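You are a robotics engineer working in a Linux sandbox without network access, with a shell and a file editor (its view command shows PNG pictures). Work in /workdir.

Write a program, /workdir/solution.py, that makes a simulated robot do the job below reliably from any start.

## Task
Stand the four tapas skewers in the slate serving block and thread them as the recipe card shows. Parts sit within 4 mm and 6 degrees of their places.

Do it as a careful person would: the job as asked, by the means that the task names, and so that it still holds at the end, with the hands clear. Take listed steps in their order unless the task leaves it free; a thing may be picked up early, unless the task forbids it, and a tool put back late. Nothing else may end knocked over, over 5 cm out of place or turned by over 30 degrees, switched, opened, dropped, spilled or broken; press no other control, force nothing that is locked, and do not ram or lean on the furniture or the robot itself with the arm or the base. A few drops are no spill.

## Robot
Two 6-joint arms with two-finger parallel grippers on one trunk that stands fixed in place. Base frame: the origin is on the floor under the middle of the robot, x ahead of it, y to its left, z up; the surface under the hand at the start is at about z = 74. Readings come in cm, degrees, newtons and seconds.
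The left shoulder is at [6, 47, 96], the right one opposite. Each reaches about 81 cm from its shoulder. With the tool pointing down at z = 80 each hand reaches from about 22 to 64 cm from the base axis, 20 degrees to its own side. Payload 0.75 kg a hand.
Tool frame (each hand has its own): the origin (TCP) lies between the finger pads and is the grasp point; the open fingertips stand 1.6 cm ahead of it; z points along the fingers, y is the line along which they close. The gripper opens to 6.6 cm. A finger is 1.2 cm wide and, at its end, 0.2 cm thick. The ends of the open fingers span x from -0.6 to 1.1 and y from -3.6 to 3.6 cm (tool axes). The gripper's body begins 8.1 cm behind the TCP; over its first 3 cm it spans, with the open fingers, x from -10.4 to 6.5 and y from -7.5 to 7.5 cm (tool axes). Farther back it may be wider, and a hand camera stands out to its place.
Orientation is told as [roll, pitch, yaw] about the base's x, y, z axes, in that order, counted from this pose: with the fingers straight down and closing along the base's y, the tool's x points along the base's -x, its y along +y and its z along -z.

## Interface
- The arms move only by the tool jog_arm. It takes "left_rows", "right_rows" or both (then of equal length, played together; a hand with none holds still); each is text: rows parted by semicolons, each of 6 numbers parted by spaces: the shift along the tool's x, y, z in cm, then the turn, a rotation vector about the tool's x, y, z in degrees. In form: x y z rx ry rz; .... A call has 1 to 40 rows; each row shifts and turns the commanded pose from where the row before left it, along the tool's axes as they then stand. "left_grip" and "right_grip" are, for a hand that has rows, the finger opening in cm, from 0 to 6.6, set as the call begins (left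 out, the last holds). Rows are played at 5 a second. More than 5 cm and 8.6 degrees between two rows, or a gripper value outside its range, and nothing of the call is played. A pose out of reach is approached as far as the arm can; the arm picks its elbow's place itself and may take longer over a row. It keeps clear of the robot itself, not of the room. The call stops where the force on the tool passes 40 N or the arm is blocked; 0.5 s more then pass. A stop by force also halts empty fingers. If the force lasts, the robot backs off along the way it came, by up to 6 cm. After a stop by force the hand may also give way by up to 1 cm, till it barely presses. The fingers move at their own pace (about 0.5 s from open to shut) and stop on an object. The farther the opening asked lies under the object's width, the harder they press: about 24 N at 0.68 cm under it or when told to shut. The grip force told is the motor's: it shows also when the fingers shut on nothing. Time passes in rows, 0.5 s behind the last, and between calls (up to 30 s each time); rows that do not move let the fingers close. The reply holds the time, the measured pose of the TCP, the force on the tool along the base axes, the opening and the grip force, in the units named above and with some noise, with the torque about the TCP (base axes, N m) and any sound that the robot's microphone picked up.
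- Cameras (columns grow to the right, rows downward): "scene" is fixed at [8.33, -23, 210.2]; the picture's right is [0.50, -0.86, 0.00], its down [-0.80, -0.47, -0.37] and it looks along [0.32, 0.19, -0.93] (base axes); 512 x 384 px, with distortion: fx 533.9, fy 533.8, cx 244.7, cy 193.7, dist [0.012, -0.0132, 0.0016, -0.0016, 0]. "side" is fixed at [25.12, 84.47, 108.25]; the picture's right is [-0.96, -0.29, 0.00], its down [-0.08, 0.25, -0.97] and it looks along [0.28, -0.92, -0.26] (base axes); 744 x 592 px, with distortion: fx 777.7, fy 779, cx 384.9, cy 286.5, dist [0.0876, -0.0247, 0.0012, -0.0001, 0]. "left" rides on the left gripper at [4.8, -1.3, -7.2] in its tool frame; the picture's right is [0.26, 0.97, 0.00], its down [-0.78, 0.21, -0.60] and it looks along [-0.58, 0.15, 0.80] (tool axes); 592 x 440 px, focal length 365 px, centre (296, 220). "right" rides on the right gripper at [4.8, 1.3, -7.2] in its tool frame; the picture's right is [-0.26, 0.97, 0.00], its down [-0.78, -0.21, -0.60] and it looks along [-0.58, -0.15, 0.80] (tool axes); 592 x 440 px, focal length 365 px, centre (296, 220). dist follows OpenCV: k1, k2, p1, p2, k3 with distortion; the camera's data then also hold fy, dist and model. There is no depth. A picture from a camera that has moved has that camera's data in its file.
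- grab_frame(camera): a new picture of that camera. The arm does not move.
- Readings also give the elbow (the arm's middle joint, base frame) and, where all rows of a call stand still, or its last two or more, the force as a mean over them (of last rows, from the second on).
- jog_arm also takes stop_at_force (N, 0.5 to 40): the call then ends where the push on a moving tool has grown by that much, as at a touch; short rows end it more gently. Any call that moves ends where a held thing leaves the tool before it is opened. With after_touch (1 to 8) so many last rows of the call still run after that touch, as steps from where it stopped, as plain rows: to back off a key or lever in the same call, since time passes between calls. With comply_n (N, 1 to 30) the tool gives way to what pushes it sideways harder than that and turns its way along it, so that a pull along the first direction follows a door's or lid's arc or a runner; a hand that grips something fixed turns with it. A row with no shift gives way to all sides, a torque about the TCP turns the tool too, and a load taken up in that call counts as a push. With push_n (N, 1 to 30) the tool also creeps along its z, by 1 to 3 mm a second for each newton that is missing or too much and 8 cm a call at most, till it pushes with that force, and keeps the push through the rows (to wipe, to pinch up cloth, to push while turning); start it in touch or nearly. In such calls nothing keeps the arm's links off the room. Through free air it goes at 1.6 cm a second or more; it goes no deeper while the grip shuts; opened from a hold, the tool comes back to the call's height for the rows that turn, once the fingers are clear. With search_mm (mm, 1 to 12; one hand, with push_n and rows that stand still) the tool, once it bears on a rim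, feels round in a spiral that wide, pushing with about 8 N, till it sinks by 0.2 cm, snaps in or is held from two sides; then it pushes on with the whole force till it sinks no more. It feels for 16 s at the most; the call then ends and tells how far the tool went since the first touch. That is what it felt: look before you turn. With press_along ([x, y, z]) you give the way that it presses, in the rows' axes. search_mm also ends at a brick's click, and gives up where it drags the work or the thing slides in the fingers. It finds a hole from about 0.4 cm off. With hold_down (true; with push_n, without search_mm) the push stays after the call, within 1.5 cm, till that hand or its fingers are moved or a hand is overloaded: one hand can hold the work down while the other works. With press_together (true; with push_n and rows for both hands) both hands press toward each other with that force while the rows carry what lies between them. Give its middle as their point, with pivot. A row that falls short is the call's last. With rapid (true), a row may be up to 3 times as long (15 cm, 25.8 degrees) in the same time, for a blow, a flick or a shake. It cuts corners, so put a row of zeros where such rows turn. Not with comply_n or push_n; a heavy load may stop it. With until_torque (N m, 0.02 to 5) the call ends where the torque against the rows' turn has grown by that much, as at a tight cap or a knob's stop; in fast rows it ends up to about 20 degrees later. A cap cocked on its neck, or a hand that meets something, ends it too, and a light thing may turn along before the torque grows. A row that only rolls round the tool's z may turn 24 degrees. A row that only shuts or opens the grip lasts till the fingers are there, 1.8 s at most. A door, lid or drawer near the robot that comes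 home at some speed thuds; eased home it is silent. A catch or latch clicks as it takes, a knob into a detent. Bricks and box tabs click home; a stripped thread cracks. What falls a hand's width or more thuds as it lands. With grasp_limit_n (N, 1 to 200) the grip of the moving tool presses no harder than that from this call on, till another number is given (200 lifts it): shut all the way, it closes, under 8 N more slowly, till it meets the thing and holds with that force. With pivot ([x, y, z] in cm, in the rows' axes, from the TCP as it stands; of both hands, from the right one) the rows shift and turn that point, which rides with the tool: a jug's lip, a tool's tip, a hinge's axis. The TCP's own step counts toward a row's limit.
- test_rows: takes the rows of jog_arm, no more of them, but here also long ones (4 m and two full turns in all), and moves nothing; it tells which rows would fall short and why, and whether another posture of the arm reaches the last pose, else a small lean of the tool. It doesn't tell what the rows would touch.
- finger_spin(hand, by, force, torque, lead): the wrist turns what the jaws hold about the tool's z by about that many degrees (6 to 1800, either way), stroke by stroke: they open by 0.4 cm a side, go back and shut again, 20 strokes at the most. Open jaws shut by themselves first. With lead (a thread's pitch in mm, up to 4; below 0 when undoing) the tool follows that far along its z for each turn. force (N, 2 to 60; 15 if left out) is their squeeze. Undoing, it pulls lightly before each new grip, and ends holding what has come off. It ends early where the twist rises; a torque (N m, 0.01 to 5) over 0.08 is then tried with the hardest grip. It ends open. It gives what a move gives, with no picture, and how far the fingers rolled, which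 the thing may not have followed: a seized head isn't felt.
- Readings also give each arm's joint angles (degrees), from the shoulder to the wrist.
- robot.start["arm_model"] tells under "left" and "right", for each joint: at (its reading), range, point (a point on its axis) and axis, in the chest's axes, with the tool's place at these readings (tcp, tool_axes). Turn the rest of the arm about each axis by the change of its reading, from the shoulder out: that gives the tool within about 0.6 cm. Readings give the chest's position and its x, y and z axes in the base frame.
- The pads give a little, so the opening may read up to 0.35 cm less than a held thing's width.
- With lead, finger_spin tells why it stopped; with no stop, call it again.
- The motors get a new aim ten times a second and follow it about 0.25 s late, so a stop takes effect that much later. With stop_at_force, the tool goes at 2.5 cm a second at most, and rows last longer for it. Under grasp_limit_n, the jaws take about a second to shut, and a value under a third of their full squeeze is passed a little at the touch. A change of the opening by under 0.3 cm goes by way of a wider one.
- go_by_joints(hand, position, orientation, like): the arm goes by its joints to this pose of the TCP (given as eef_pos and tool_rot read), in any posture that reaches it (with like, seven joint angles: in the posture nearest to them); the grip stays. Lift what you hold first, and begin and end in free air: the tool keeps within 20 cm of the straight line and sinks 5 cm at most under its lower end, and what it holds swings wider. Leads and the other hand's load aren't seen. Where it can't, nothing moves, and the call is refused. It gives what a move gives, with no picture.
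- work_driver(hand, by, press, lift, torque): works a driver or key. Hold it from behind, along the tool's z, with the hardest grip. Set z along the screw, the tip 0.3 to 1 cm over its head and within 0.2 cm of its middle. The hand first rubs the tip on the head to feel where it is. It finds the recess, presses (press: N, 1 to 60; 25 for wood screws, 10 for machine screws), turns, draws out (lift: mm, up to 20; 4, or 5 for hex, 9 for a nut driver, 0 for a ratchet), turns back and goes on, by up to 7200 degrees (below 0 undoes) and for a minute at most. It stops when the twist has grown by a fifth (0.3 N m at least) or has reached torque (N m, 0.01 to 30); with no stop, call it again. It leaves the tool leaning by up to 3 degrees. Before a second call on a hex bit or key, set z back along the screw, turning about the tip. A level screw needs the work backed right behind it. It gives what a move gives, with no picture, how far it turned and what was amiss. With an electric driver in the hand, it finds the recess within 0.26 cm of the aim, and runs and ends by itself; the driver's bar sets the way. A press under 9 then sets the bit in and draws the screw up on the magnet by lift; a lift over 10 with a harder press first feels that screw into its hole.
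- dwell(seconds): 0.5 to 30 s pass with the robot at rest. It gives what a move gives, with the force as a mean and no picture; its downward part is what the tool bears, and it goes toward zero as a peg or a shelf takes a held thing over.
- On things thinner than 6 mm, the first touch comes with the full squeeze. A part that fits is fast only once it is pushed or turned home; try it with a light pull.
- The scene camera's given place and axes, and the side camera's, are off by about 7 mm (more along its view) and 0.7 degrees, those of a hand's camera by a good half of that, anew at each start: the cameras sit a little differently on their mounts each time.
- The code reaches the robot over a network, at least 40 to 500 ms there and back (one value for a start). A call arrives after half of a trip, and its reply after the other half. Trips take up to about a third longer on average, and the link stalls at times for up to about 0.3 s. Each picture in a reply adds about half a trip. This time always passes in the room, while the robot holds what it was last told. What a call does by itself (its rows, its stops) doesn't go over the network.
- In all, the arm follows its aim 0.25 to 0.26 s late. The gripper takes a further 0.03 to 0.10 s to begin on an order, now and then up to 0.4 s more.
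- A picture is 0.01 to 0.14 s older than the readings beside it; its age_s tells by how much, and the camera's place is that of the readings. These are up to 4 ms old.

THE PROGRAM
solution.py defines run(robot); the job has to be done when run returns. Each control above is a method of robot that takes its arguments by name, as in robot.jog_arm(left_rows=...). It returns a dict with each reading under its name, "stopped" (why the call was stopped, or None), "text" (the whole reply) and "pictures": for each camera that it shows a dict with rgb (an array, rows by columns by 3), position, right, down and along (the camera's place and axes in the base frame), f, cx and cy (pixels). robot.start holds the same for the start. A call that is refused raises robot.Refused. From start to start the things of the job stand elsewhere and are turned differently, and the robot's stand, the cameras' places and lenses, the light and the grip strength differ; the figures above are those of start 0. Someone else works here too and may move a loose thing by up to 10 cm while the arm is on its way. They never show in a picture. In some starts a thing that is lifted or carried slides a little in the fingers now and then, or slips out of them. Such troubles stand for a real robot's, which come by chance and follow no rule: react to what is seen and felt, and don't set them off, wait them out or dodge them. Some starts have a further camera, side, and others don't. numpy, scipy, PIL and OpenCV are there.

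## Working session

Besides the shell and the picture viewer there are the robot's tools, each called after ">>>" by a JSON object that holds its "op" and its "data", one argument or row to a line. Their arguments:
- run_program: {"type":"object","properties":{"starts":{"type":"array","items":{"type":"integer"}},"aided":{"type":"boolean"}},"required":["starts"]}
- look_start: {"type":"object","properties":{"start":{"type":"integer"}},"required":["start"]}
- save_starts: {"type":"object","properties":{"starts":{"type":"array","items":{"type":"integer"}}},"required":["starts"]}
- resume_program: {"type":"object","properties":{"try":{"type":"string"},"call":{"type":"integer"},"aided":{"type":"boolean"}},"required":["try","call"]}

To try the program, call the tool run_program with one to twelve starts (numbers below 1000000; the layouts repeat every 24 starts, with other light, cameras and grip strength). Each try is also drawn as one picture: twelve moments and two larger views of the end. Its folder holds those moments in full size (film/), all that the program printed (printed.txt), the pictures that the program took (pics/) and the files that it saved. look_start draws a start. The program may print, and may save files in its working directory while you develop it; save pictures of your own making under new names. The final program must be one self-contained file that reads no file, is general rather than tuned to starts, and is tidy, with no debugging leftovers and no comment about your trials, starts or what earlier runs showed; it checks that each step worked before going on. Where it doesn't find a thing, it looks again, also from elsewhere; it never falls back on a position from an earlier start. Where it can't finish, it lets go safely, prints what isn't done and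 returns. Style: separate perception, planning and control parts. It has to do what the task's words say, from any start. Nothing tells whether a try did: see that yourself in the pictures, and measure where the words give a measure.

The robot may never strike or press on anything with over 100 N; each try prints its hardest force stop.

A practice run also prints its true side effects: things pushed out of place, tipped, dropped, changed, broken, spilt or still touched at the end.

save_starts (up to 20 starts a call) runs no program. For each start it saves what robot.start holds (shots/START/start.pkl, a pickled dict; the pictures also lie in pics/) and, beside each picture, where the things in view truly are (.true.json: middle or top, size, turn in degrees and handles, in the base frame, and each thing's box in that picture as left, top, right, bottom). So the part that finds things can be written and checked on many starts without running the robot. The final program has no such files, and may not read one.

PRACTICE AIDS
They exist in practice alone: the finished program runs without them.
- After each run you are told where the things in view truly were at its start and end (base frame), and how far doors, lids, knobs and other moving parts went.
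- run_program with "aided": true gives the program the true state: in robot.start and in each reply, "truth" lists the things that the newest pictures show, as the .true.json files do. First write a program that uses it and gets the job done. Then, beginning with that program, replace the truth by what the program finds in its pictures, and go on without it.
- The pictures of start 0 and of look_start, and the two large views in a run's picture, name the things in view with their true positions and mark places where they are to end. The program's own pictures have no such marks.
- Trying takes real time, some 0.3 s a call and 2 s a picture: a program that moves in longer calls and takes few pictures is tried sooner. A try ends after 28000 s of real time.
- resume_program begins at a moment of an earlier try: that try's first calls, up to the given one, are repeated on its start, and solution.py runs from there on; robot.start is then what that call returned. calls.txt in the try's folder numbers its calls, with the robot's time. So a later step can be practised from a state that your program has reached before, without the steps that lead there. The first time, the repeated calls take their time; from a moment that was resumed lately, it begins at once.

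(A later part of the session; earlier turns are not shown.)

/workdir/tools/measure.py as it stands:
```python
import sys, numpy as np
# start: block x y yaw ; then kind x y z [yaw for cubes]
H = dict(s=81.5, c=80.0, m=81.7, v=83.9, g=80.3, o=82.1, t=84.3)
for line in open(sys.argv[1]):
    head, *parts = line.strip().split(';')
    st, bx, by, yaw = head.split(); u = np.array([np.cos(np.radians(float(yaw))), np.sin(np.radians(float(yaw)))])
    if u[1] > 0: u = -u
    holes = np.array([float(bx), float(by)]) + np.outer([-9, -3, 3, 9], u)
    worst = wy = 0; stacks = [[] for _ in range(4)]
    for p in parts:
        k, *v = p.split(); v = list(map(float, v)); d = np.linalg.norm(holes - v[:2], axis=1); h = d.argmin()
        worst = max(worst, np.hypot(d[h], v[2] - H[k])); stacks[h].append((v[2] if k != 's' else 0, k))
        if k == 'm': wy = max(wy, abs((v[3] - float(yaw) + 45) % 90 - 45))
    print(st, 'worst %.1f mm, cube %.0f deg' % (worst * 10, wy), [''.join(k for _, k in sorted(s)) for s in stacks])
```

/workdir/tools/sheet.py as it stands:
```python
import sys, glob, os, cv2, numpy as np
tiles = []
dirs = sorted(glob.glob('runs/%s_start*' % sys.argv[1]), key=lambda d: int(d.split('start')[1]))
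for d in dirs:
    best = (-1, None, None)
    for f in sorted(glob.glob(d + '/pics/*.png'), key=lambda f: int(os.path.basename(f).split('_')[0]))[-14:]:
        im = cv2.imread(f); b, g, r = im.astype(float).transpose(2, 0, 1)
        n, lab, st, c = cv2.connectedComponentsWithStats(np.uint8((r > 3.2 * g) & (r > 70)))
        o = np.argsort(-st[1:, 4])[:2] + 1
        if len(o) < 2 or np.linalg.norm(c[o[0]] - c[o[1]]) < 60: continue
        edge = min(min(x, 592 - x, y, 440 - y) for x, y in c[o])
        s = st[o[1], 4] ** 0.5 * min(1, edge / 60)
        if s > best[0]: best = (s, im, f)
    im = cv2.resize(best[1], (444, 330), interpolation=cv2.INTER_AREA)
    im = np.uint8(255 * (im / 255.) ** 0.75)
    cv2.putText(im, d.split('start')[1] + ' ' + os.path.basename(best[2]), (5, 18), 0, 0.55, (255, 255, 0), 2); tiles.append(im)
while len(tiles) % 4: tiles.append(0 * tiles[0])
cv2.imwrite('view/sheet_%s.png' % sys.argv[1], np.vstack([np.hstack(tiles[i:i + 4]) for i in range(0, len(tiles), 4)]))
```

>>> {"op": "run_program", "data": {
  "starts": [60015,50809,70023,70009,70010,70008,70011,70012,70013,70014,70015,70016]
}}

```text
start 60015: the program ran to its end; ended at 1743 s after 916 calls; force stops 0; side effects: none; picture: runs/031_start60015/film.png
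truly, at the start (base frame, cm): slate serving block middle [59.1, 7.8, 75.7], turned -44.0 degrees; tapas skewer middle [53.7, -11.3, 80.9], turned -84.0 degrees; chorizo slice middle [38.7, 11.7, 74.6], turned -142.0 degrees; manchego cube middle [48.9, 46.9, 75.0], turned -5.0 degrees; green olive middle [62.7, 23.6, 75.2], turned 116.0 degrees; tapas skewer middle [57.8, -10.8, 80.9], turned -84.0 degrees; gherkin chunk middle [62.0, -36.9, 74.9], turned -58.0 degrees; pearl onion middle [64.2, -30.1, 74.9], turned 37.0 degrees; cherry tomato middle [36.6, -10.0, 75.2], turned -43.0 degrees; tapas skewer middle [62.0, -10.4, 80.9], turned -84.0 degrees; chorizo slice middle [35.0, 25.0, 74.6], turned 3.0 degrees; manchego cube middle [56.7, 45.5, 75.0], turned -30.0 degrees; green olive middle [36.4, 33.0, 75.2], turned 82.0 degrees; tapas skewer middle [66.2, -9.9, 80.9], turned -84.0 degrees; gherkin chunk middle [37.7, -33.4, 74.9], turned -46.0 degrees; pearl onion middle [43.3, -24.9, 76.1], turned 48.0 degrees
truly, at the end (base frame, cm): slate serving block middle [59.1, 7.8, 75.7], turned -44.0 degrees; tapas skewer middle [65.5, 1.5, 81.5], turned 137.0 degrees; chorizo slice middle [61.1, 5.8, 80.0], turned 135.0 degrees; manchego cube middle [52.5, 14.1, 81.7], turned -44.0 degrees; green olive middle [61.3, 5.7, 83.9], turned 131.0 degrees; tapas skewer middle [61.2, 5.7, 81.5], turned -175.0 degrees; gherkin chunk middle [56.9, 9.8, 80.3], turned 46.0 degrees; pearl onion middle [56.9, 9.8, 82.1], turned -171.0 degrees; cherry tomato middle [65.5, 1.6, 84.3], turned -76.0 degrees; tapas skewer middle [56.9, 9.9, 81.5], turned -122.0 degrees; chorizo slice middle [52.5, 14.1, 80.0], turned 22.0 degrees; manchego cube middle [61.1, 5.8, 81.7],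 turned -134.0 degrees; green olive middle [52.6, 14.0, 83.9], turned 19.0 degrees; tapas skewer middle [52.6, 14.0, 81.5], turned -89.0 degrees; gherkin chunk middle [65.5, 1.4, 80.3], turned 122.0 degrees; pearl onion middle [65.6, 1.4, 82.1], turned 141.0 degrees
The skewer did not go straight into place; trying again.
The skewer did not go straight into place; trying again.
The skewer did not go straight into place; trying again.
The skewer did not go straight into place; trying again.
Hole 1: done.
Hole 2: done.
Hole 3: done.
Hole 4: done.

start 50809: the program ran to its end; ended at 1477 s after 747 calls; force stops 0; side effects: none; picture: runs/031_start50809/film.png
truly, at the start (base frame, cm): slate serving block middle [58.8, -8.7, 75.7], turned 24.0 degrees; tapas skewer middle [45.7, -21.5, 80.9], turned -90.0 degrees; chorizo slice middle [62.1, 19.5, 75.5], turned 135.0 degrees; manchego cube middle [55.8, 18.8, 76.2], turned 154.0 degrees; green olive middle [63.7, 29.8, 75.2], turned -58.0 degrees; tapas skewer middle [49.9, -21.5, 80.9], turned -90.0 degrees; gherkin chunk middle [39.7, -44.3, 74.9], turned -161.0 degrees; pearl onion middle [37.5, -4.7, 74.9], turned -141.0 degrees; cherry tomato middle [37.8, -22.3, 75.2], turned 21.0 degrees; tapas skewer middle [54.1, -21.5, 80.9], turned -90.0 degrees; chorizo slice middle [41.2, 6.2, 74.6], turned 148.0 degrees; manchego cube middle [59.2, 13.1, 75.0], turned -157.0 degrees; green olive middle [43.9, 33.4, 75.2], turned 149.0 degrees; tapas skewer middle [58.3, -21.5, 80.9], turned -90.0 degrees; gherkin chunk middle [64.8, -41.8, 74.9], turned -18.0 degrees; pearl onion middle [50.7, -28.8, 76.1], turned -149.0 degrees
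truly, at the end (base frame, cm): slate serving block middle [58.8, -8.7, 75.7], turned 24.0 degrees; tapas skewer middle [56.1, -10.0, 81.5], turned -17.0 degrees; chorizo slice middle [56.0, -10.0, 80.0], turned 93.0 degrees; manchego cube middle [67.0, -5.1, 81.7], turned 25.0 degrees; green olive middle [67.2, -5.0, 83.9], turned 54.0 degrees; tapas skewer middle [50.6, -12.5, 81.5], turned -15.0 degrees; gherkin chunk middle [50.5, -12.5, 80.3], turned -69.0 degrees; pearl onion middle [61.6, -7.6, 82.1], turned -69.0 degrees; cherry tomato middle [50.5, -12.5, 84.3], turned 42.0 degrees; tapas skewer middle [67.1, -5.1, 81.5], turned -153.0 degrees; chorizo slice middle [67.1, -5.1, 80.0], turned 175.0 degrees; manchego cube middle [56.1, -9.9, 81.7], turned 24.0 degrees; green olive middle [56.1, -10.0, 83.9], turned 115.0 degrees; tapas skewer middle [61.5, -7.5, 81.5], turned -145.0 degrees; gherkin chunk middle [61.5, -7.4, 80.3], turned 44.0 degrees; pearl onion middle [50.6, -12.5, 82.1], turned -146.0 degrees
The chorizo did not go straight into place; trying again.
Hole 1: done.
Hole 2: done.
Hole 3: done.
Hole 4: done.

start 70023: the program ran to its end; ended at 2353 s after 1054 calls; force stops 0; side effects: none; picture: runs/031_start70023/film.png
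truly, at the start (base frame, cm): slate serving block middle [59.1, 7.8, 75.7], turned -44.0 degrees; tapas skewer middle [53.7, -11.3, 80.9], turned -84.0 degrees; chorizo slice middle [38.7, 11.7, 74.6], turned -142.0 degrees; manchego cube middle [48.9, 46.9, 75.0], turned -5.0 degrees; green olive middle [62.7, 23.6, 75.2], turned 116.0 degrees; tapas skewer middle [57.8, -10.8, 80.9], turned -84.0 degrees; gherkin chunk middle [62.0, -36.9, 74.9], turned -58.0 degrees; pearl onion middle [64.2, -30.1, 74.9], turned 37.0 degrees; cherry tomato middle [36.6, -10.0, 75.2], turned -43.0 degrees; tapas skewer middle [62.0, -10.4, 80.9], turned -84.0 degrees; chorizo slice middle [35.0, 25.0, 74.6], turned 3.0 degrees; manchego cube middle [56.7, 45.5, 75.0], turned -30.0 degrees; green olive middle [36.4, 33.0, 75.2], turned 82.0 degrees; tapas skewer middle [66.2, -9.9, 80.9], turned -84.0 degrees; gherkin chunk middle [37.7, -33.4, 74.9], turned -46.0 degrees; pearl onion middle [43.3, -24.9, 76.1], turned 48.0 degrees
truly, at the end (base frame, cm): slate serving block middle [59.1, 7.8, 75.7], turned -44.0 degrees; tapas skewer middle [65.6, 1.5, 81.5], turned -40.0 degrees; chorizo slice middle [61.2, 5.9, 80.0], turned 126.0 degrees; manchego cube middle [52.6, 14.0, 81.7], turned -44.0 degrees; green olive middle [61.3, 5.8, 83.9], turned 134.0 degrees; tapas skewer middle [61.2, 5.7, 81.5], turned -174.0 degrees; gherkin chunk middle [57.0, 9.8, 80.3], turned 87.0 degrees; pearl onion middle [56.8, 9.9, 82.1], turned -81.0 degrees; cherry tomato middle [65.5, 1.6, 84.3], turned 21.0 degrees; tapas skewer middle [56.9, 9.9, 81.5], turned -120.0 degrees; chorizo slice middle [52.5, 14.0, 80.0], turned 57.0 degrees; manchego cube middle [61.2, 5.7, 81.7], turned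 -134.0 degrees; green olive middle [52.5, 14.1, 83.9], turned 18.0 degrees; tapas skewer middle [52.6, 14.0, 81.5], turned -60.0 degrees; gherkin chunk middle [65.6, 1.5, 80.3], turned 130.0 degrees; pearl onion middle [65.6, 1.5, 82.1], turned 106.0 degrees
Setback: the skewer is not where it was.
Setback: the skewer is not seen in its place.
Setback: the right arm was stopped: stopped in row 4 (right hand): the held thing left the tool; the commanded pose is now the measured one.
The onion did not go straight into place; trying again.
The onion did not go straight into place; trying again.
The onion did not go straight into place; trying again.
The onion did not go straight into place; trying again.
Setback: the onion is not seen in its place.
Setback: the onion has moved.
Setback: the tomato stuck on its way down.
Hole 1: done.
Hole 2: done.
Hole 3: done.
Hole 4: done.

start 70009: the program ran to its end; ended at 1969 s after 866 calls; force stops 1, the hardest at 40 N; side effects: none; picture: runs/031_start70009/film.png
truly, at the start (base frame, cm): slate serving block middle [58.9, -8.7, 75.7], turned 24.0 degrees; tapas skewer middle [45.7, -21.5, 80.9], turned -90.0 degrees; chorizo slice middle [62.1, 19.5, 75.5], turned 135.0 degrees; manchego cube middle [55.8, 18.8, 76.2], turned 154.0 degrees; green olive middle [63.7, 29.8, 75.2], turned -58.0 degrees; tapas skewer middle [49.9, -21.5, 80.9], turned -90.0 degrees; gherkin chunk middle [39.7, -44.3, 74.9], turned -160.0 degrees; pearl onion middle [37.5, -4.7, 74.9], turned -141.0 degrees; cherry tomato middle [37.8, -22.3, 75.2], turned 21.0 degrees; tapas skewer middle [54.1, -21.5, 80.9], turned -90.0 degrees; chorizo slice middle [41.2, 6.2, 74.6], turned 148.0 degrees; manchego cube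 middle [59.2, 13.1, 75.0], turned -157.0 degrees; green olive middle [43.9, 33.4, 75.2], turned 149.0 degrees; tapas skewer middle [58.3, -21.5, 80.9], turned -90.0 degrees; gherkin chunk middle [64.8, -41.8, 74.9], turned -18.0 degrees; pearl onion middle [50.7, -28.8, 76.1], turned -149.0 degrees
truly, at the end (base frame, cm): slate serving block middle [58.8, -8.7, 75.7], turned 24.0 degrees; tapas skewer middle [56.1, -10.0, 81.5], turned -45.0 degrees; chorizo slice middle [56.2, -10.0, 80.0], turned 109.0 degrees; manchego cube middle [67.0, -5.1, 81.7], turned 116.0 degrees; green olive middle [67.1, -5.0, 83.9], turned 36.0 degrees; tapas skewer middle [50.7, -12.4, 81.5], turned -26.0 degrees; gherkin chunk middle [50.6, -12.3, 80.3], turned -137.0 degrees; pearl onion middle [61.7, -7.5, 82.1], turned -76.0 degrees; cherry tomato middle [50.8, -12.4, 84.3], turned 19.0 degrees; tapas skewer middle [67.1, -5.1, 81.5], turned -170.0 degrees; chorizo slice middle [67.0, -5.0, 80.0], turned 161.0 degrees; manchego cube middle [56.0, -10.0, 81.7], turned -158.0 degrees; green olive middle [56.0, -10.0, 83.9], turned 35.0 degrees; tapas skewer middle [61.6, -7.5, 81.5], turned -139.0 degrees; gherkin chunk middle [61.7, -7.4, 80.3], turned 41.0 degrees; pearl onion middle [50.6, -12.4, 82.1], turned -128.0 degrees
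The skewer did not go straight into place; trying again.
The skewer did not go straight into place; trying again.
The skewer did not go straight into place; trying again.
The skewer did not go straight into place; trying again.
The skewer did not go straight into place; trying again.
The skewer did not go straight into place; trying again.
Setback: the skewer does not go into its place.
Setback: the skewer stuck on its way down.
Setback: the right arm was stopped: stopped in row 4 (right hand): the force on the tool passed its limit at 40 N (the readings are from after the stop); the commanded pose is now the measured one.
Setback: the manchego is not where it was.
Hole 1: done.
Hole 2: done.
Hole 3: done.
Hole 4: done.

start 70010: the program ran to its end; ended at 1592 s after 791 calls; force stops 0; side effects: none; picture: runs/031_start70010/film.png
truly, at the start (base frame, cm): slate serving block middle [58.5, 9.9, 75.7], turned 172.0 degrees; tapas skewer middle [38.8, -3.8, 80.9], turned -111.0 degrees; chorizo slice middle [66.2, 34.5, 75.8], turned 119.0 degrees; manchego cube middle [73.5, 38.4, 75.0], turned -153.0 degrees; green olive middle [40.8, 26.8, 75.2], turned -42.0 degrees; tapas skewer middle [42.7, -5.3, 80.9], turned -111.0 degrees; gherkin chunk middle [40.4, -28.4, 74.9], turned 162.0 degrees; pearl onion middle [62.8, -29.5, 74.9], turned -80.0 degrees; cherry tomato middle [50.7, -27.9, 75.2], turned 107.0 degrees; tapas skewer middle [46.6, -6.7, 80.9], turned -111.0 degrees; chorizo slice middle [55.6, 18.9, 74.6], turned 90.0 degrees; manchego cube middle [50.5, 38.2, 75.0], turned 118.0 degrees; green olive middle [46.0, 48.2, 75.2], turned -163.0 degrees; tapas skewer middle [50.6, -8.2, 80.9], turned -111.0 degrees;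 gherkin chunk middle [64.3, -10.6, 74.9], turned -107.0 degrees; pearl onion middle [51.0, -18.4, 76.1], turned -33.0 degrees
truly, at the end (base frame, cm): slate serving block middle [58.5, 9.9, 75.7], turned 172.0 degrees; tapas skewer middle [55.5, 10.4, 81.5], turned -144.0 degrees; chorizo slice middle [61.4, 9.5, 80.0], turned 2.0 degrees; manchego cube middle [61.4, 9.4, 81.7], turned 171.0 degrees; green olive middle [49.6, 11.2, 83.9], turned -58.0 degrees; tapas skewer middle [61.5, 9.4, 81.5], turned -38.0 degrees; gherkin chunk middle [67.3, 8.5, 80.3], turned -77.0 degrees; pearl onion middle [67.3, 8.6, 82.1], turned 105.0 degrees; cherry tomato middle [67.3, 8.5, 84.3], turned -164.0 degrees; tapas skewer middle [67.4, 8.5, 81.5], turned -30.0 degrees; chorizo slice middle [49.6, 11.2, 80.0], turned 111.0 degrees; manchego cube middle [49.6, 11.2, 81.7], turned 172.0 degrees; green olive middle [61.5, 9.5, 83.9], turned 42.0 degrees; tapas skewer middle [49.5, 11.2, 81.5], turned -168.0 degrees; gherkin chunk middle [55.4, 10.4, 80.3], turned 81.0 degrees; pearl onion middle [55.6, 10.4, 82.1], turned 30.0 degrees
The skewer did not go straight into place; trying again.
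Hole 1: done.
Hole 2: done.
Hole 3: done.
Hole 4: done.

start 70008: the program ran to its end; ended at 1342 s after 684 calls; force stops 0; side effects: none; picture: runs/031_start70008/film.png
truly, at the start (base frame, cm): slate serving block middle [59.1, 4.5, 75.7], turned 114.0 degrees; tapas skewer middle [43.3, -16.9, 80.9], turned -94.0 degrees; chorizo slice middle [34.4, 7.6, 74.6], turned 29.0 degrees; manchego cube middle [61.0, 37.6, 75.0], turned -8.0 degrees; green olive middle [42.9, 35.8, 76.4], turned -137.0 degrees; tapas skewer middle [47.5, -17.3, 80.9], turned -94.0 degrees; gherkin chunk middle [63.8, -38.6, 74.9], turned -1.0 degrees; pearl onion middle [63.7, -16.0, 74.9], turned -155.0 degrees; cherry tomato middle [37.7, -28.6, 75.2], turned 135.0 degrees; tapas skewer middle [51.7, -17.6, 80.9], turned -94.0 degrees; chorizo slice middle [43.4, 13.9, 74.6], turned 120.0 degrees; manchego cube middle [66.3, 31.8, 75.0], turned 180.0 degrees; green olive middle [45.1, 1.2, 75.2], turned -32.0 degrees; tapas skewer middle [55.9, -17.9, 80.9], turned -94.0 degrees; gherkin chunk middle [52.7, -42.1, 74.9], turned 100.0 degrees; pearl onion middle [42.2, -3.2, 74.9], turned -115.0 degrees
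truly, at the end (base frame, cm): slate serving block middle [59.1, 4.5, 75.7], turned 114.0 degrees; tapas skewer middle [55.4, 12.6, 81.5], turned -139.0 degrees; chorizo slice middle [60.2, 1.8, 80.0], turned -55.0 degrees; manchego cube middle [60.3, 1.9, 81.7], turned 23.0 degrees; green olive middle [60.4, 1.8, 83.9], turned 47.0 degrees; tapas skewer middle [60.3, 1.8, 81.5], turned -168.0 degrees; gherkin chunk middle [62.7, -3.7, 80.3], turned -43.0 degrees; pearl onion middle [62.9, -3.7, 82.1], turned 149.0 degrees; cherry tomato middle [62.8, -3.7, 84.3], turned -33.0 degrees; tapas skewer middle [57.9, 7.3, 81.5], turned -152.0 degrees; chorizo slice middle [55.4, 12.5, 80.0], turned 138.0 degrees; manchego cube middle [55.3, 12.7, 81.7], turned 114.0 degrees; green olive middle [55.4, 12.7, 83.9], turned -32.0 degrees; tapas skewer middle [62.8, -3.7, 81.5], turned -148.0 degrees; gherkin chunk middle [57.9, 7.4, 80.3], turned -109.0 degrees; pearl onion middle [57.8, 7.3, 82.1], turned -128.0 degrees
The skewer did not go straight into place; trying again.
Hole 1: done.
Hole 2: done.
Hole 3: done.
Hole 4: done.

start 70011: the program ran to its end; ended at 1273 s after 675 calls; force stops 0; side effects: none; picture: runs/031_start70011/film.png
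truly, at the start (base frame, cm): slate serving block middle [34.3, 6.5, 75.7], turned -92.0 degrees; tapas skewer middle [44.9, -14.0, 80.9], turned -93.0 degrees; chorizo slice middle [50.2, 12.0, 74.6], turned 98.0 degrees; manchego cube middle [68.2, 29.0, 75.0], turned 42.0 degrees; green olive middle [39.0, 35.6, 75.2], turned 167.0 degrees; tapas skewer middle [49.0, -14.3, 80.9], turned -93.0 degrees; gherkin chunk middle [39.5, -18.0, 74.9], turned 169.0 degrees; pearl onion middle [44.4, 5.5, 74.9], turned -53.0 degrees; cherry tomato middle [58.7, -0.7, 75.2], turned 3.0 degrees; tapas skewer middle [53.2, -14.5, 80.9], turned -93.0 degrees; chorizo slice middle [61.0, 26.5, 75.8], turned -115.0 degrees; manchego cube middle [59.3, 41.7, 75.0], turned -10.0 degrees; green olive middle [55.8, 19.9, 75.2], turned 102.0 degrees; tapas skewer middle [57.4, -14.7, 80.9], turned -93.0 degrees; gherkin chunk middle [44.7, -38.6, 74.9], turned 113.0 degrees; pearl onion middle [66.7, -27.6, 74.9], turned -14.0 degrees
truly, at the end (base frame, cm): slate serving block middle [34.3, 6.5, 75.7], turned -92.0 degrees; tapas skewer middle [34.2, 3.4, 81.5], turned 6.0 degrees; chorizo slice middle [34.5, 15.4, 80.0], turned 154.0 degrees; manchego cube middle [34.2, 3.4, 81.7], turned -1.0 degrees; green olive middle [34.5, 15.4, 83.9], turned 177.0 degrees; tapas skewer middle [34.1, -2.5, 81.5], turned -45.0 degrees; gherkin chunk middle [34.5, 9.6, 80.3], turned -43.0 degrees; pearl onion middle [34.3, 9.4, 82.1], turned -76.0 degrees; cherry tomato middle [34.1, -2.6, 84.3], turned 61.0 degrees; tapas skewer middle [34.6, 15.4, 81.5], turned -115.0 degrees; chorizo slice middle [34.1, 3.5, 80.0], turned -39.0 degrees; manchego cube middle [34.5, 15.4, 81.7],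 turned -2.0 degrees; green olive middle [34.2, 3.4, 83.9], turned 29.0 degrees; tapas skewer middle [34.4, 9.5, 81.5], turned -143.0 degrees; gherkin chunk middle [34.1, -2.6, 80.3], turned 71.0 degrees; pearl onion middle [34.0, -2.5, 82.1], turned 34.0 degrees
The skewer did not go straight into place; trying again.
Setback: the olive has moved.
Hole 1: done.
Hole 2: done.
Hole 3: done.
Hole 4: done.

start 70012: the program ran to its end; ended at 1311 s after 679 calls; force stops 0; side effects: none; picture: runs/031_start70012/film.png
truly, at the start (base frame, cm): slate serving block middle [53.7, 4.2, 75.7], turned -92.0 degrees; tapas skewer middle [38.0, -15.2, 80.9], turned -105.0 degrees; chorizo slice middle [72.5, 24.4, 74.6], turned -75.0 degrees; manchego cube middle [56.6, 23.1, 75.0], turned 145.0 degrees; green olive middle [63.8, 28.3, 75.2], turned -114.0 degrees; tapas skewer middle [42.0, -16.3, 80.9], turned -105.0 degrees; gherkin chunk middle [41.7, -37.0, 74.9], turned -22.0 degrees; pearl onion middle [40.3, -25.3, 74.9], turned -154.0 degrees; cherry tomato middle [61.9, -9.5, 75.2], turned 159.0 degrees; tapas skewer middle [46.1, -17.4, 80.9], turned -105.0 degrees; chorizo slice middle [41.4, -2.6, 74.6], turned -56.0 degrees; manchego cube middle [43.7, 12.8, 75.0], turned -78.0 degrees; green olive middle [37.1, 2.3, 75.2], turned -164.0 degrees; tapas skewer middle [50.1, -18.6, 80.9], turned -105.0 degrees; gherkin chunk middle [44.4, -7.9, 74.9], turned 96.0 degrees; pearl onion middle [66.5, -28.7, 74.9], turned -42.0 degrees
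truly, at the end (base frame, cm): slate serving block middle [53.7, 4.2, 75.7], turned -92.0 degrees; tapas skewer middle [54.0, 13.2, 81.5], turned -133.0 degrees; chorizo slice middle [53.5, 1.3, 80.0], turned -53.0 degrees; manchego cube middle [54.0, 13.3, 81.7], turned 178.0 degrees; green olive middle [53.7, 1.3, 83.9], turned -106.0 degrees; tapas skewer middle [53.6, 1.2, 81.5], turned -143.0 degrees; gherkin chunk middle [53.4, -4.9, 80.3], turned 176.0 degrees; pearl onion middle [53.8, 7.2, 82.1], turned 81.0 degrees; cherry tomato middle [53.7, 7.2, 84.3], turned 113.0 degrees; tapas skewer middle [53.7, 7.2, 81.5], turned -144.0 degrees; chorizo slice middle [53.9, 13.3, 80.0], turned -6.0 degrees; manchego cube middle [53.5, 1.1, 81.7], turned -92.0 degrees; green olive middle [54.0, 13.3, 83.9], turned -162.0 degrees; tapas skewer middle [53.3, -4.8, 81.5], turned -105.0 degrees; gherkin chunk middle [53.7, 7.2, 80.3], turned 116.0 degrees; pearl onion middle [53.4, -4.9, 82.1], turned -34.0 degrees
The chorizo did not go straight into place; trying again.
Hole 1: done.
Hole 2: done.
Hole 3: done.
Hole 4: done.

start 70013: the program ran to its end; ended at 1310 s after 692 calls; force stops 0; side effects: none; picture: runs/031_start70013/film.png
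truly, at the start (base frame, cm): slate serving block middle [52.3, 2.8, 75.7], turned 93.0 degrees; tapas skewer middle [45.8, -16.2, 80.9], turned -81.0 degrees; chorizo slice middle [36.1, 34.9, 74.6], turned 45.0 degrees; manchego cube middle [38.6, 9.4, 75.0], turned -92.0 degrees; green olive middle [53.1, 42.0, 75.2], turned -74.0 degrees; tapas skewer middle [49.9, -15.6, 80.9], turned -81.0 degrees; gherkin chunk middle [46.2, -40.2, 74.9], turned 100.0 degrees; pearl onion middle [40.4, -12.2, 74.9], turned 177.0 degrees; cherry tomato middle [36.5, -22.2, 75.2], turned 37.0 degrees; tapas skewer middle [54.1, -14.9, 80.9], turned -81.0 degrees; chorizo slice middle [43.0, 0.2, 74.6], turned 145.0 degrees; manchego cube middle [61.9, -2.5, 75.0], turned 4.0 degrees; green olive middle [36.9, 21.2, 75.2], turned 51.0 degrees; tapas skewer middle [58.2, -14.3, 80.9], turned -81.0 degrees; gherkin chunk middle [62.2, -40.8, 74.9], turned 136.0 degrees; pearl onion middle [59.2, -25.5, 76.1], turned 126.0 degrees
truly, at the end (base frame, cm): slate serving block middle [52.3, 2.8, 75.7], turned 93.0 degrees; tapas skewer middle [52.9, -6.1, 81.5], turned -63.0 degrees; chorizo slice middle [51.9, 11.8, 80.0], turned -92.0 degrees; manchego cube middle [51.8, 11.8, 81.7], turned 3.0 degrees; green olive middle [51.8, 11.7, 83.9], turned -124.0 degrees; tapas skewer middle [52.1, 5.8, 81.5], turned -137.0 degrees; gherkin chunk middle [52.0, 5.8, 80.3], turned -47.0 degrees; pearl onion middle [52.0, 5.7, 82.1], turned -144.0 degrees; cherry tomato middle [52.8, -6.3, 84.3], turned 100.0 degrees; tapas skewer middle [52.5, -0.1, 81.5], turned -145.0 degrees; chorizo slice middle [52.5, -0.2, 80.0], turned 119.0 degrees; manchego cube middle [52.6, -0.1, 81.7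], turned 4.0 degrees; green olive middle [52.6, -0.2, 83.9], turned 175.0 degrees; tapas skewer middle [51.8, 11.8, 81.5], turned -132.0 degrees; gherkin chunk middle [52.9, -6.2, 80.3], turned -167.0 degrees; pearl onion middle [52.8, -6.2, 82.1], turned 81.0 degrees
Setback: the tomato is not where it was.
Hole 1: done.
Hole 2: done.
Hole 3: done.
Hole 4: done.

start 70014: the program ran to its end; ended at 1381 s after 745 calls; force stops 0; side effects: none; picture: runs/031_start70014/film.png
truly, at the start (base frame, cm): slate serving block middle [39.6, -2.1, 75.7], turned -3.0 degrees; tapas skewer middle [47.7, -14.2, 80.9], turned -100.0 degrees; chorizo slice middle [64.3, 8.0, 74.6], turned 11.0 degrees; manchego cube middle [65.4, 43.8, 75.0], turned -173.0 degrees; green olive middle [49.5, 6.0, 75.2], turned 141.0 degrees; tapas skewer middle [51.9, -14.9, 80.9], turned -100.0 degrees; gherkin chunk middle [69.6, -17.4, 74.9], turned 71.0 degrees; pearl onion middle [68.8, -25.1, 74.9], turned 170.0 degrees; cherry tomato middle [58.2, 0.5, 75.2], turned 49.0 degrees; tapas skewer middle [56.0, -15.7, 80.9], turned -100.0 degrees; chorizo slice middle [38.5, 20.2, 74.6], turned -127.0 degrees; manchego cube middle [63.2, 19.3, 75.0], turned -2.0 degrees; green olive middle [44.4, 38.5, 75.2], turned -146.0 degrees; tapas skewer middle [60.1, -16.4, 80.9], turned -100.0 degrees; gherkin chunk middle [69.6, -35.9, 74.9], turned 138.0 degrees; pearl onion middle [51.1, -27.9, 76.1], turned 178.0 degrees
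truly, at the end (base frame, cm): slate serving block middle [39.6, -2.1, 75.7], turned -3.0 degrees; tapas skewer middle [30.6, -1.6, 81.5], turned -98.0 degrees; chorizo slice middle [42.5, -2.3, 80.0], turned -68.0 degrees; manchego cube middle [30.5, -1.5, 81.7], turned 87.0 degrees; green olive middle [42.5, -2.3, 83.9], turned 135.0 degrees; tapas skewer middle [36.6, -2.0, 81.5], turned 171.0 degrees; gherkin chunk middle [36.5, -2.0, 80.3], turned 167.0 degrees; pearl onion middle [48.7, -2.6, 82.1], turned -140.0 degrees; cherry tomato middle [48.7, -2.7, 84.3], turned 24.0 degrees; tapas skewer middle [42.6, -2.3, 81.5], turned -133.0 degrees; chorizo slice middle [30.6, -1.6, 80.0], turned -65.0 degrees; manchego cube middle [42.5, -2.3, 81.7], turned -93.0 degrees; green olive middle [30.5, -1.6, 83.9], turned 82.0 degrees; tapas skewer middle [48.6, -2.6, 81.5], turned -165.0 degrees; gherkin chunk middle [48.6, -2.5, 80.3], turned -129.0 degrees; pearl onion middle [36.6, -2.0, 82.1], turned 136.0 degrees
Setback: the manchego is not where it was.
Hole 1: done.
Hole 2: done.
Hole 3: done.
Hole 4: done.

start 70015: the program ran to its end; ended at 1422 s after 651 calls; force stops 0; side effects: none; picture: runs/031_start70015/film.png
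truly, at the start (base frame, cm): slate serving block middle [44.1, -3.3, 75.7], turned -106.0 degrees; tapas skewer middle [47.3, -26.8, 80.9], turned -69.0 degrees; chorizo slice middle [60.4, 28.2, 74.6], turned 44.0 degrees; manchego cube middle [38.2, 15.3, 75.0], turned 14.0 degrees; green olive middle [43.7, 28.6, 75.2], turned -130.0 degrees; tapas skewer middle [51.3, -25.3, 80.9], turned -69.0 degrees; gherkin chunk middle [61.4, -9.7, 74.9], turned -33.0 degrees; pearl onion middle [67.7, -24.6, 74.9], turned -114.0 degrees; cherry tomato middle [55.6, -13.2, 75.2], turned 135.0 degrees; tapas skewer middle [55.2, -23.8, 80.9], turned -69.0 degrees; chorizo slice middle [60.5, -0.8, 74.6], turned -61.0 degrees; manchego cube middle [55.3, 9.1, 75.0], turned 158.0 degrees; green olive middle [65.5, 13.7, 75.2], turned 26.0 degrees; tapas skewer middle [59.1, -22.4, 80.9], turned -69.0 degrees; gherkin chunk middle [52.0, -50.1, 74.9], turned 117.0 degrees; pearl onion middle [63.2, -35.8, 74.9], turned 6.0 degrees
truly, at the end (base frame, cm): slate serving block middle [44.1, -3.3, 75.7], turned -106.0 degrees; tapas skewer middle [44.9, -0.4, 81.5], turned -59.0 degrees; chorizo slice middle [46.6, 5.5, 80.0], turned 76.0 degrees; manchego cube middle [43.3, -6.1, 81.7], turned 165.0 degrees; green olive middle [46.5, 5.5, 83.9], turned -86.0 degrees; tapas skewer middle [43.3, -6.2, 81.5], turned -14.0 degrees; gherkin chunk middle [44.8, -0.5, 80.3], turned -58.0 degrees; pearl onion middle [45.0, -0.3, 82.1], turned -60.0 degrees; cherry tomato middle [41.8, -12.0, 84.3], turned 143.0 degrees; tapas skewer middle [46.6, 5.4, 81.5], turned -104.0 degrees; chorizo slice middle [43.2, -6.2, 80.0], turned -130.0 degrees; manchego cube middle [46.5, 5.5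, 81.7], turned 164.0 degrees; green olive middle [43.3, -6.2, 83.9], turned 19.0 degrees; tapas skewer middle [41.8, -11.9, 81.5], turned 13.0 degrees; gherkin chunk middle [41.8, -11.9, 80.3], turned -114.0 degrees; pearl onion middle [41.8, -11.9, 82.1], turned 81.0 degrees
Hole 1: done.
Hole 2: done.
Hole 3: done.
Hole 4: done.

start 70016: the program ran to its end; ended at 1475 s after 718 calls; force stops 0; side effects: none; picture: runs/031_start70016/film.png
truly, at the start (base frame, cm): slate serving block middle [36.3, -16.3, 75.7], turned -90.0 degrees; tapas skewer middle [47.4, -27.8, 80.9], turned -87.0 degrees; chorizo slice middle [32.3, 21.6, 74.6], turned 109.0 degrees; manchego cube middle [68.0, 14.7, 75.0], turned -54.0 degrees; green olive middle [62.9, 15.2, 75.2], turned -140.0 degrees; tapas skewer middle [51.6, -27.6, 80.9], turned -87.0 degrees; gherkin chunk middle [62.2, -8.1, 74.9], turned -35.0 degrees; pearl onion middle [36.2, -34.6, 74.9], turned -134.0 degrees; cherry tomato middle [47.1, -50.9, 75.2], turned -12.0 degrees; tapas skewer middle [55.8, -27.3, 80.9], turned -87.0 degrees; chorizo slice middle [44.1, 2.6, 74.6], turned -159.0 degrees; manchego cube middle [39.0, 27.0, 75.0], turned -40.0 degrees; green olive middle [52.2, 28.5, 75.2], turned 177.0 degrees; tapas skewer middle [60.0, -27.1, 80.9], turned -87.0 degrees; gherkin chunk middle [67.2, -18.8, 74.9], turned -17.0 degrees; pearl onion middle [43.5, -21.6, 74.9], turned 79.0 degrees
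truly, at the end (base frame, cm): slate serving block middle [36.3, -16.3, 75.7], turned -90.0 degrees; tapas skewer middle [36.4, -7.3, 81.5], turned -166.0 degrees; chorizo slice middle [36.4, -7.4, 80.0], turned -62.0 degrees; manchego cube middle [36.3, -7.2, 81.7], turned -92.0 degrees; green olive middle [36.5, -7.2, 83.9], turned 159.0 degrees; tapas skewer middle [36.3, -25.2, 81.5], turned -165.0 degrees; gherkin chunk middle [36.2, -25.3, 80.3], turned 61.0 degrees; pearl onion middle [36.2, -25.3, 82.1], turned -118.0 degrees; cherry tomato middle [36.4, -13.2, 84.3], turned 29.0 degrees; tapas skewer middle [36.4, -13.2, 81.5], turned 178.0 degrees; chorizo slice middle [36.3, -19.2, 80.0], turned 149.0 degrees; manchego cube middle [36.3, -19.4, 81.7], turned 177.0 degrees; green olive middle [36.4, -19.4, 83.9], turned -141.0 degrees; tapas skewer middle [36.3, -19.3, 81.5], turned -13.0 degrees; gherkin chunk middle [36.3, -13.3, 80.3], turned -49.0 degrees; pearl onion middle [36.3, -13.2, 82.1], turned 168.0 degrees
Setback: a skewer in the block cannot be made out.
Hole 1: done.
Hole 2: done.
Hole 3: done.
Hole 4: done.
```

```bash
cd /workdir && python3 tools/sheet.py 031; cat > /tmp/m031.txt <<'EOF'
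60015 59.1 7.8 -44;s 65.5 1.5 81.5;c 61.1 5.8 80.0;m 52.5 14.1 81.7 -44;v 61.3 5.7 83.9;s 61.2 5.7 81.5;g 56.9 9.8 80.3;o 56.9 9.8 82.1;t 65.5 1.6 84.3;s 56.9 9.9 81.5;c 52.5 14.1 80.0;m 61.1 5.8 81.7 -134;v 52.6 14.0 83.9;s 52.6 14.0 81.5;g 65.5 1.4 80.3;o 65.6 1.4 82.1
70009 58.8 -8.7 24;s 56.1 -10.0 81.5;c 56.2 -10.0 80.0;m 67.0 -5.1 81.7 116;v 67.1 -5.0 83.9;s 50.7 -12.4 81.5;g 50.6 -12.3 80.3;o 61.7 -7.5 82.1;t 50.8 -12.4 84.3;s 67.1 -5.1 81.5;c 67.0 -5.0 80.0;m 56.0 -10.0 81.7 -158;v 56.0 -10.0 83.9;s 61.6 -7.5 81.5;g 61.7 -7.4 80.3;o 50.6 -12.4 82.1
EOF
python3 tools/measure.py /tmp/m031.txt; grep -E "===|!!!|update" runs/031_start70009/notes.txt | head -70
```

```text
60015 worst 1.8 mm, cube 0 deg ['scmv', 'sgo', 'scmv', 'sgot']
70009 worst 2.3 mm, cube 2 deg ['scmv', 'sgo', 'scmv', 'sgot']
72 update 31 views; missing {} stacks [0, 0, 0, 0] blk [58.72 -9.15 74.  ] ['chorizo [62.2  19.1  75.49] t48 h-1']
72 === right skewer [ 53.88 -21.92  77.81] t0 h0 -> 0 cost 8.2 lean 45 drop 0.0 open 3.0
159 !!! Setback the skewer does not go into its place
172 update 4 views; missing {} stacks [0, 0, 0, 0] blk [58.69 -9.15 74.  ] ['chorizo [62.2  19.1  75.49] t48 h-1']
172 === right skewer [ 53.83 -21.92  77.88] t0 h0 -> 0 cost 9.9 lean 0 drop 0.0 open 1.3
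193 !!! Setback the skewer stuck on its way down
196 !!! Setback the right arm was stopped: stopped in row 4 (right hand): the force on the tool passed its limit at 40 N (the readings are from after the stop); the commanded pose is now the measured one
209 update 4 views; missing {} stacks [0, 0, 0, 0] blk [58.73 -9.11 74.  ] ['chorizo [62.2  19.1  75.49] t48 h-1']
209 === lay down
225 update 3 views; missing {} stacks [0, 0, 0, 0] blk [58.73 -9.11 74.  ] ['chorizo [62.2  19.1  75.49] t48 h-1', 'skewer [ 30.1 -39.7  74.7] t89 h20']
225 === right skewer [ 30.1 -39.7  74.7] t89 h20 -> 0 cost 7.4 lean 35 drop 0.0 open 3.5
257 === right skewer [ 57.9  -22.    77.79] t0 h0 -> 1 cost 3.9 lean 30 drop 0.0 open 3.0
289 === right skewer [ 45.46 -21.87  77.8 ] t0 h0 -> 2 cost 3.1 lean 25 drop 0.0 open 3.0
324 === right skewer [ 49.67 -21.9   77.83] t0 h0 -> 3 cost 3.1 lean 25 drop 0.0 open 3.0
359 === right chorizo [41.19  5.95 74.66] t0 h0 -> 0 cost 13.1 lean 50 drop 3.5 open 4.6
392 === left chorizo [62.2  19.1  75.49] t48 h-1 -> 2 cost 13.4 lean 15 drop 1.4 open 4.6
431 === right gherkin [ 64.46 -42.33  74.9 ] t0 h0 -> 1 cost 6.6 lean 30 drop 1.4 open 4.0
464 === right gherkin [ 39.22 -44.62  74.92] t1 h0 -> 3 cost 1.7 lean 0 drop 0.0 open 4.0
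496 === left manchego [55.86 18.49 76.22] t1 h67 -> [26.  0. 75.] cost 19.9 lean 5 drop 0.0 open 3.9
517 === right manchego [25.97 -0.19 75.  ] t0 h-9 -> 0 cost 13.3 lean 50 drop 2.4 open 3.9
550 === right onion [37.33 -4.97 74.96] t0 h0 -> 1 cost 3.7 lean 35 drop 0.0 open 3.8
580 === left manchego [59.22 12.76 75.01] t0 h21 -> [26.  0. 75.] cost 10.5 lean 20 drop 0.0 open 3.7
585 !!! Setback the manchego is not where it was
596 update 3 views; missing {} stacks [3, 3, 2, 2] blk [58.68 -9.09 74.  ] []
596 === right manchego [54.57  6.34 75.09] t5 h23 -> 2 cost 11.7 lean 43 drop 0.0 open 3.4
634 === right onion [ 50.34 -29.2   76.16] t1 h0 -> 3 cost 0.9 lean 5 drop 0.0 open 3.8
667 === left olive [43.97 33.18 75.21] t1 h0 -> 2 cost 10.7 lean 55 drop 0.0 open 3.6
702 === left olive [63.82 29.51 75.21] t1 h0 -> [26.   0.  75.2] cost 16.4 lean 15 drop 0.0 open 3.6
722 === right olive [26.14  0.12 75.21] t1 h0 -> 0 cost 9.2 lean 50 drop 0.0 open 3.6
752 === right tomato [ 49.7  -38.43  76.41] t1 h0 -> 1 cost 3.4 lean 35 drop 0.0 open 4.4
788 === right tomato [ 37.51 -22.62  75.2 ] t0 h0 -> 3 cost 0.6 lean 5 drop 0.0 open 4.4
835 update 5 views; missing {} stacks [4, 4, 4, 4] blk [58.7  -9.16 74.  ] []
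835 === right skewer [66.92 -5.56 78.42] t0 h0
843 === right skewer [61.49 -7.93 78.45] t1 h0
849 === right skewer [ 55.95 -10.4   78.39] t1 h0
855 === right skewer [ 50.43 -12.73  78.4 ] t0 h0
```

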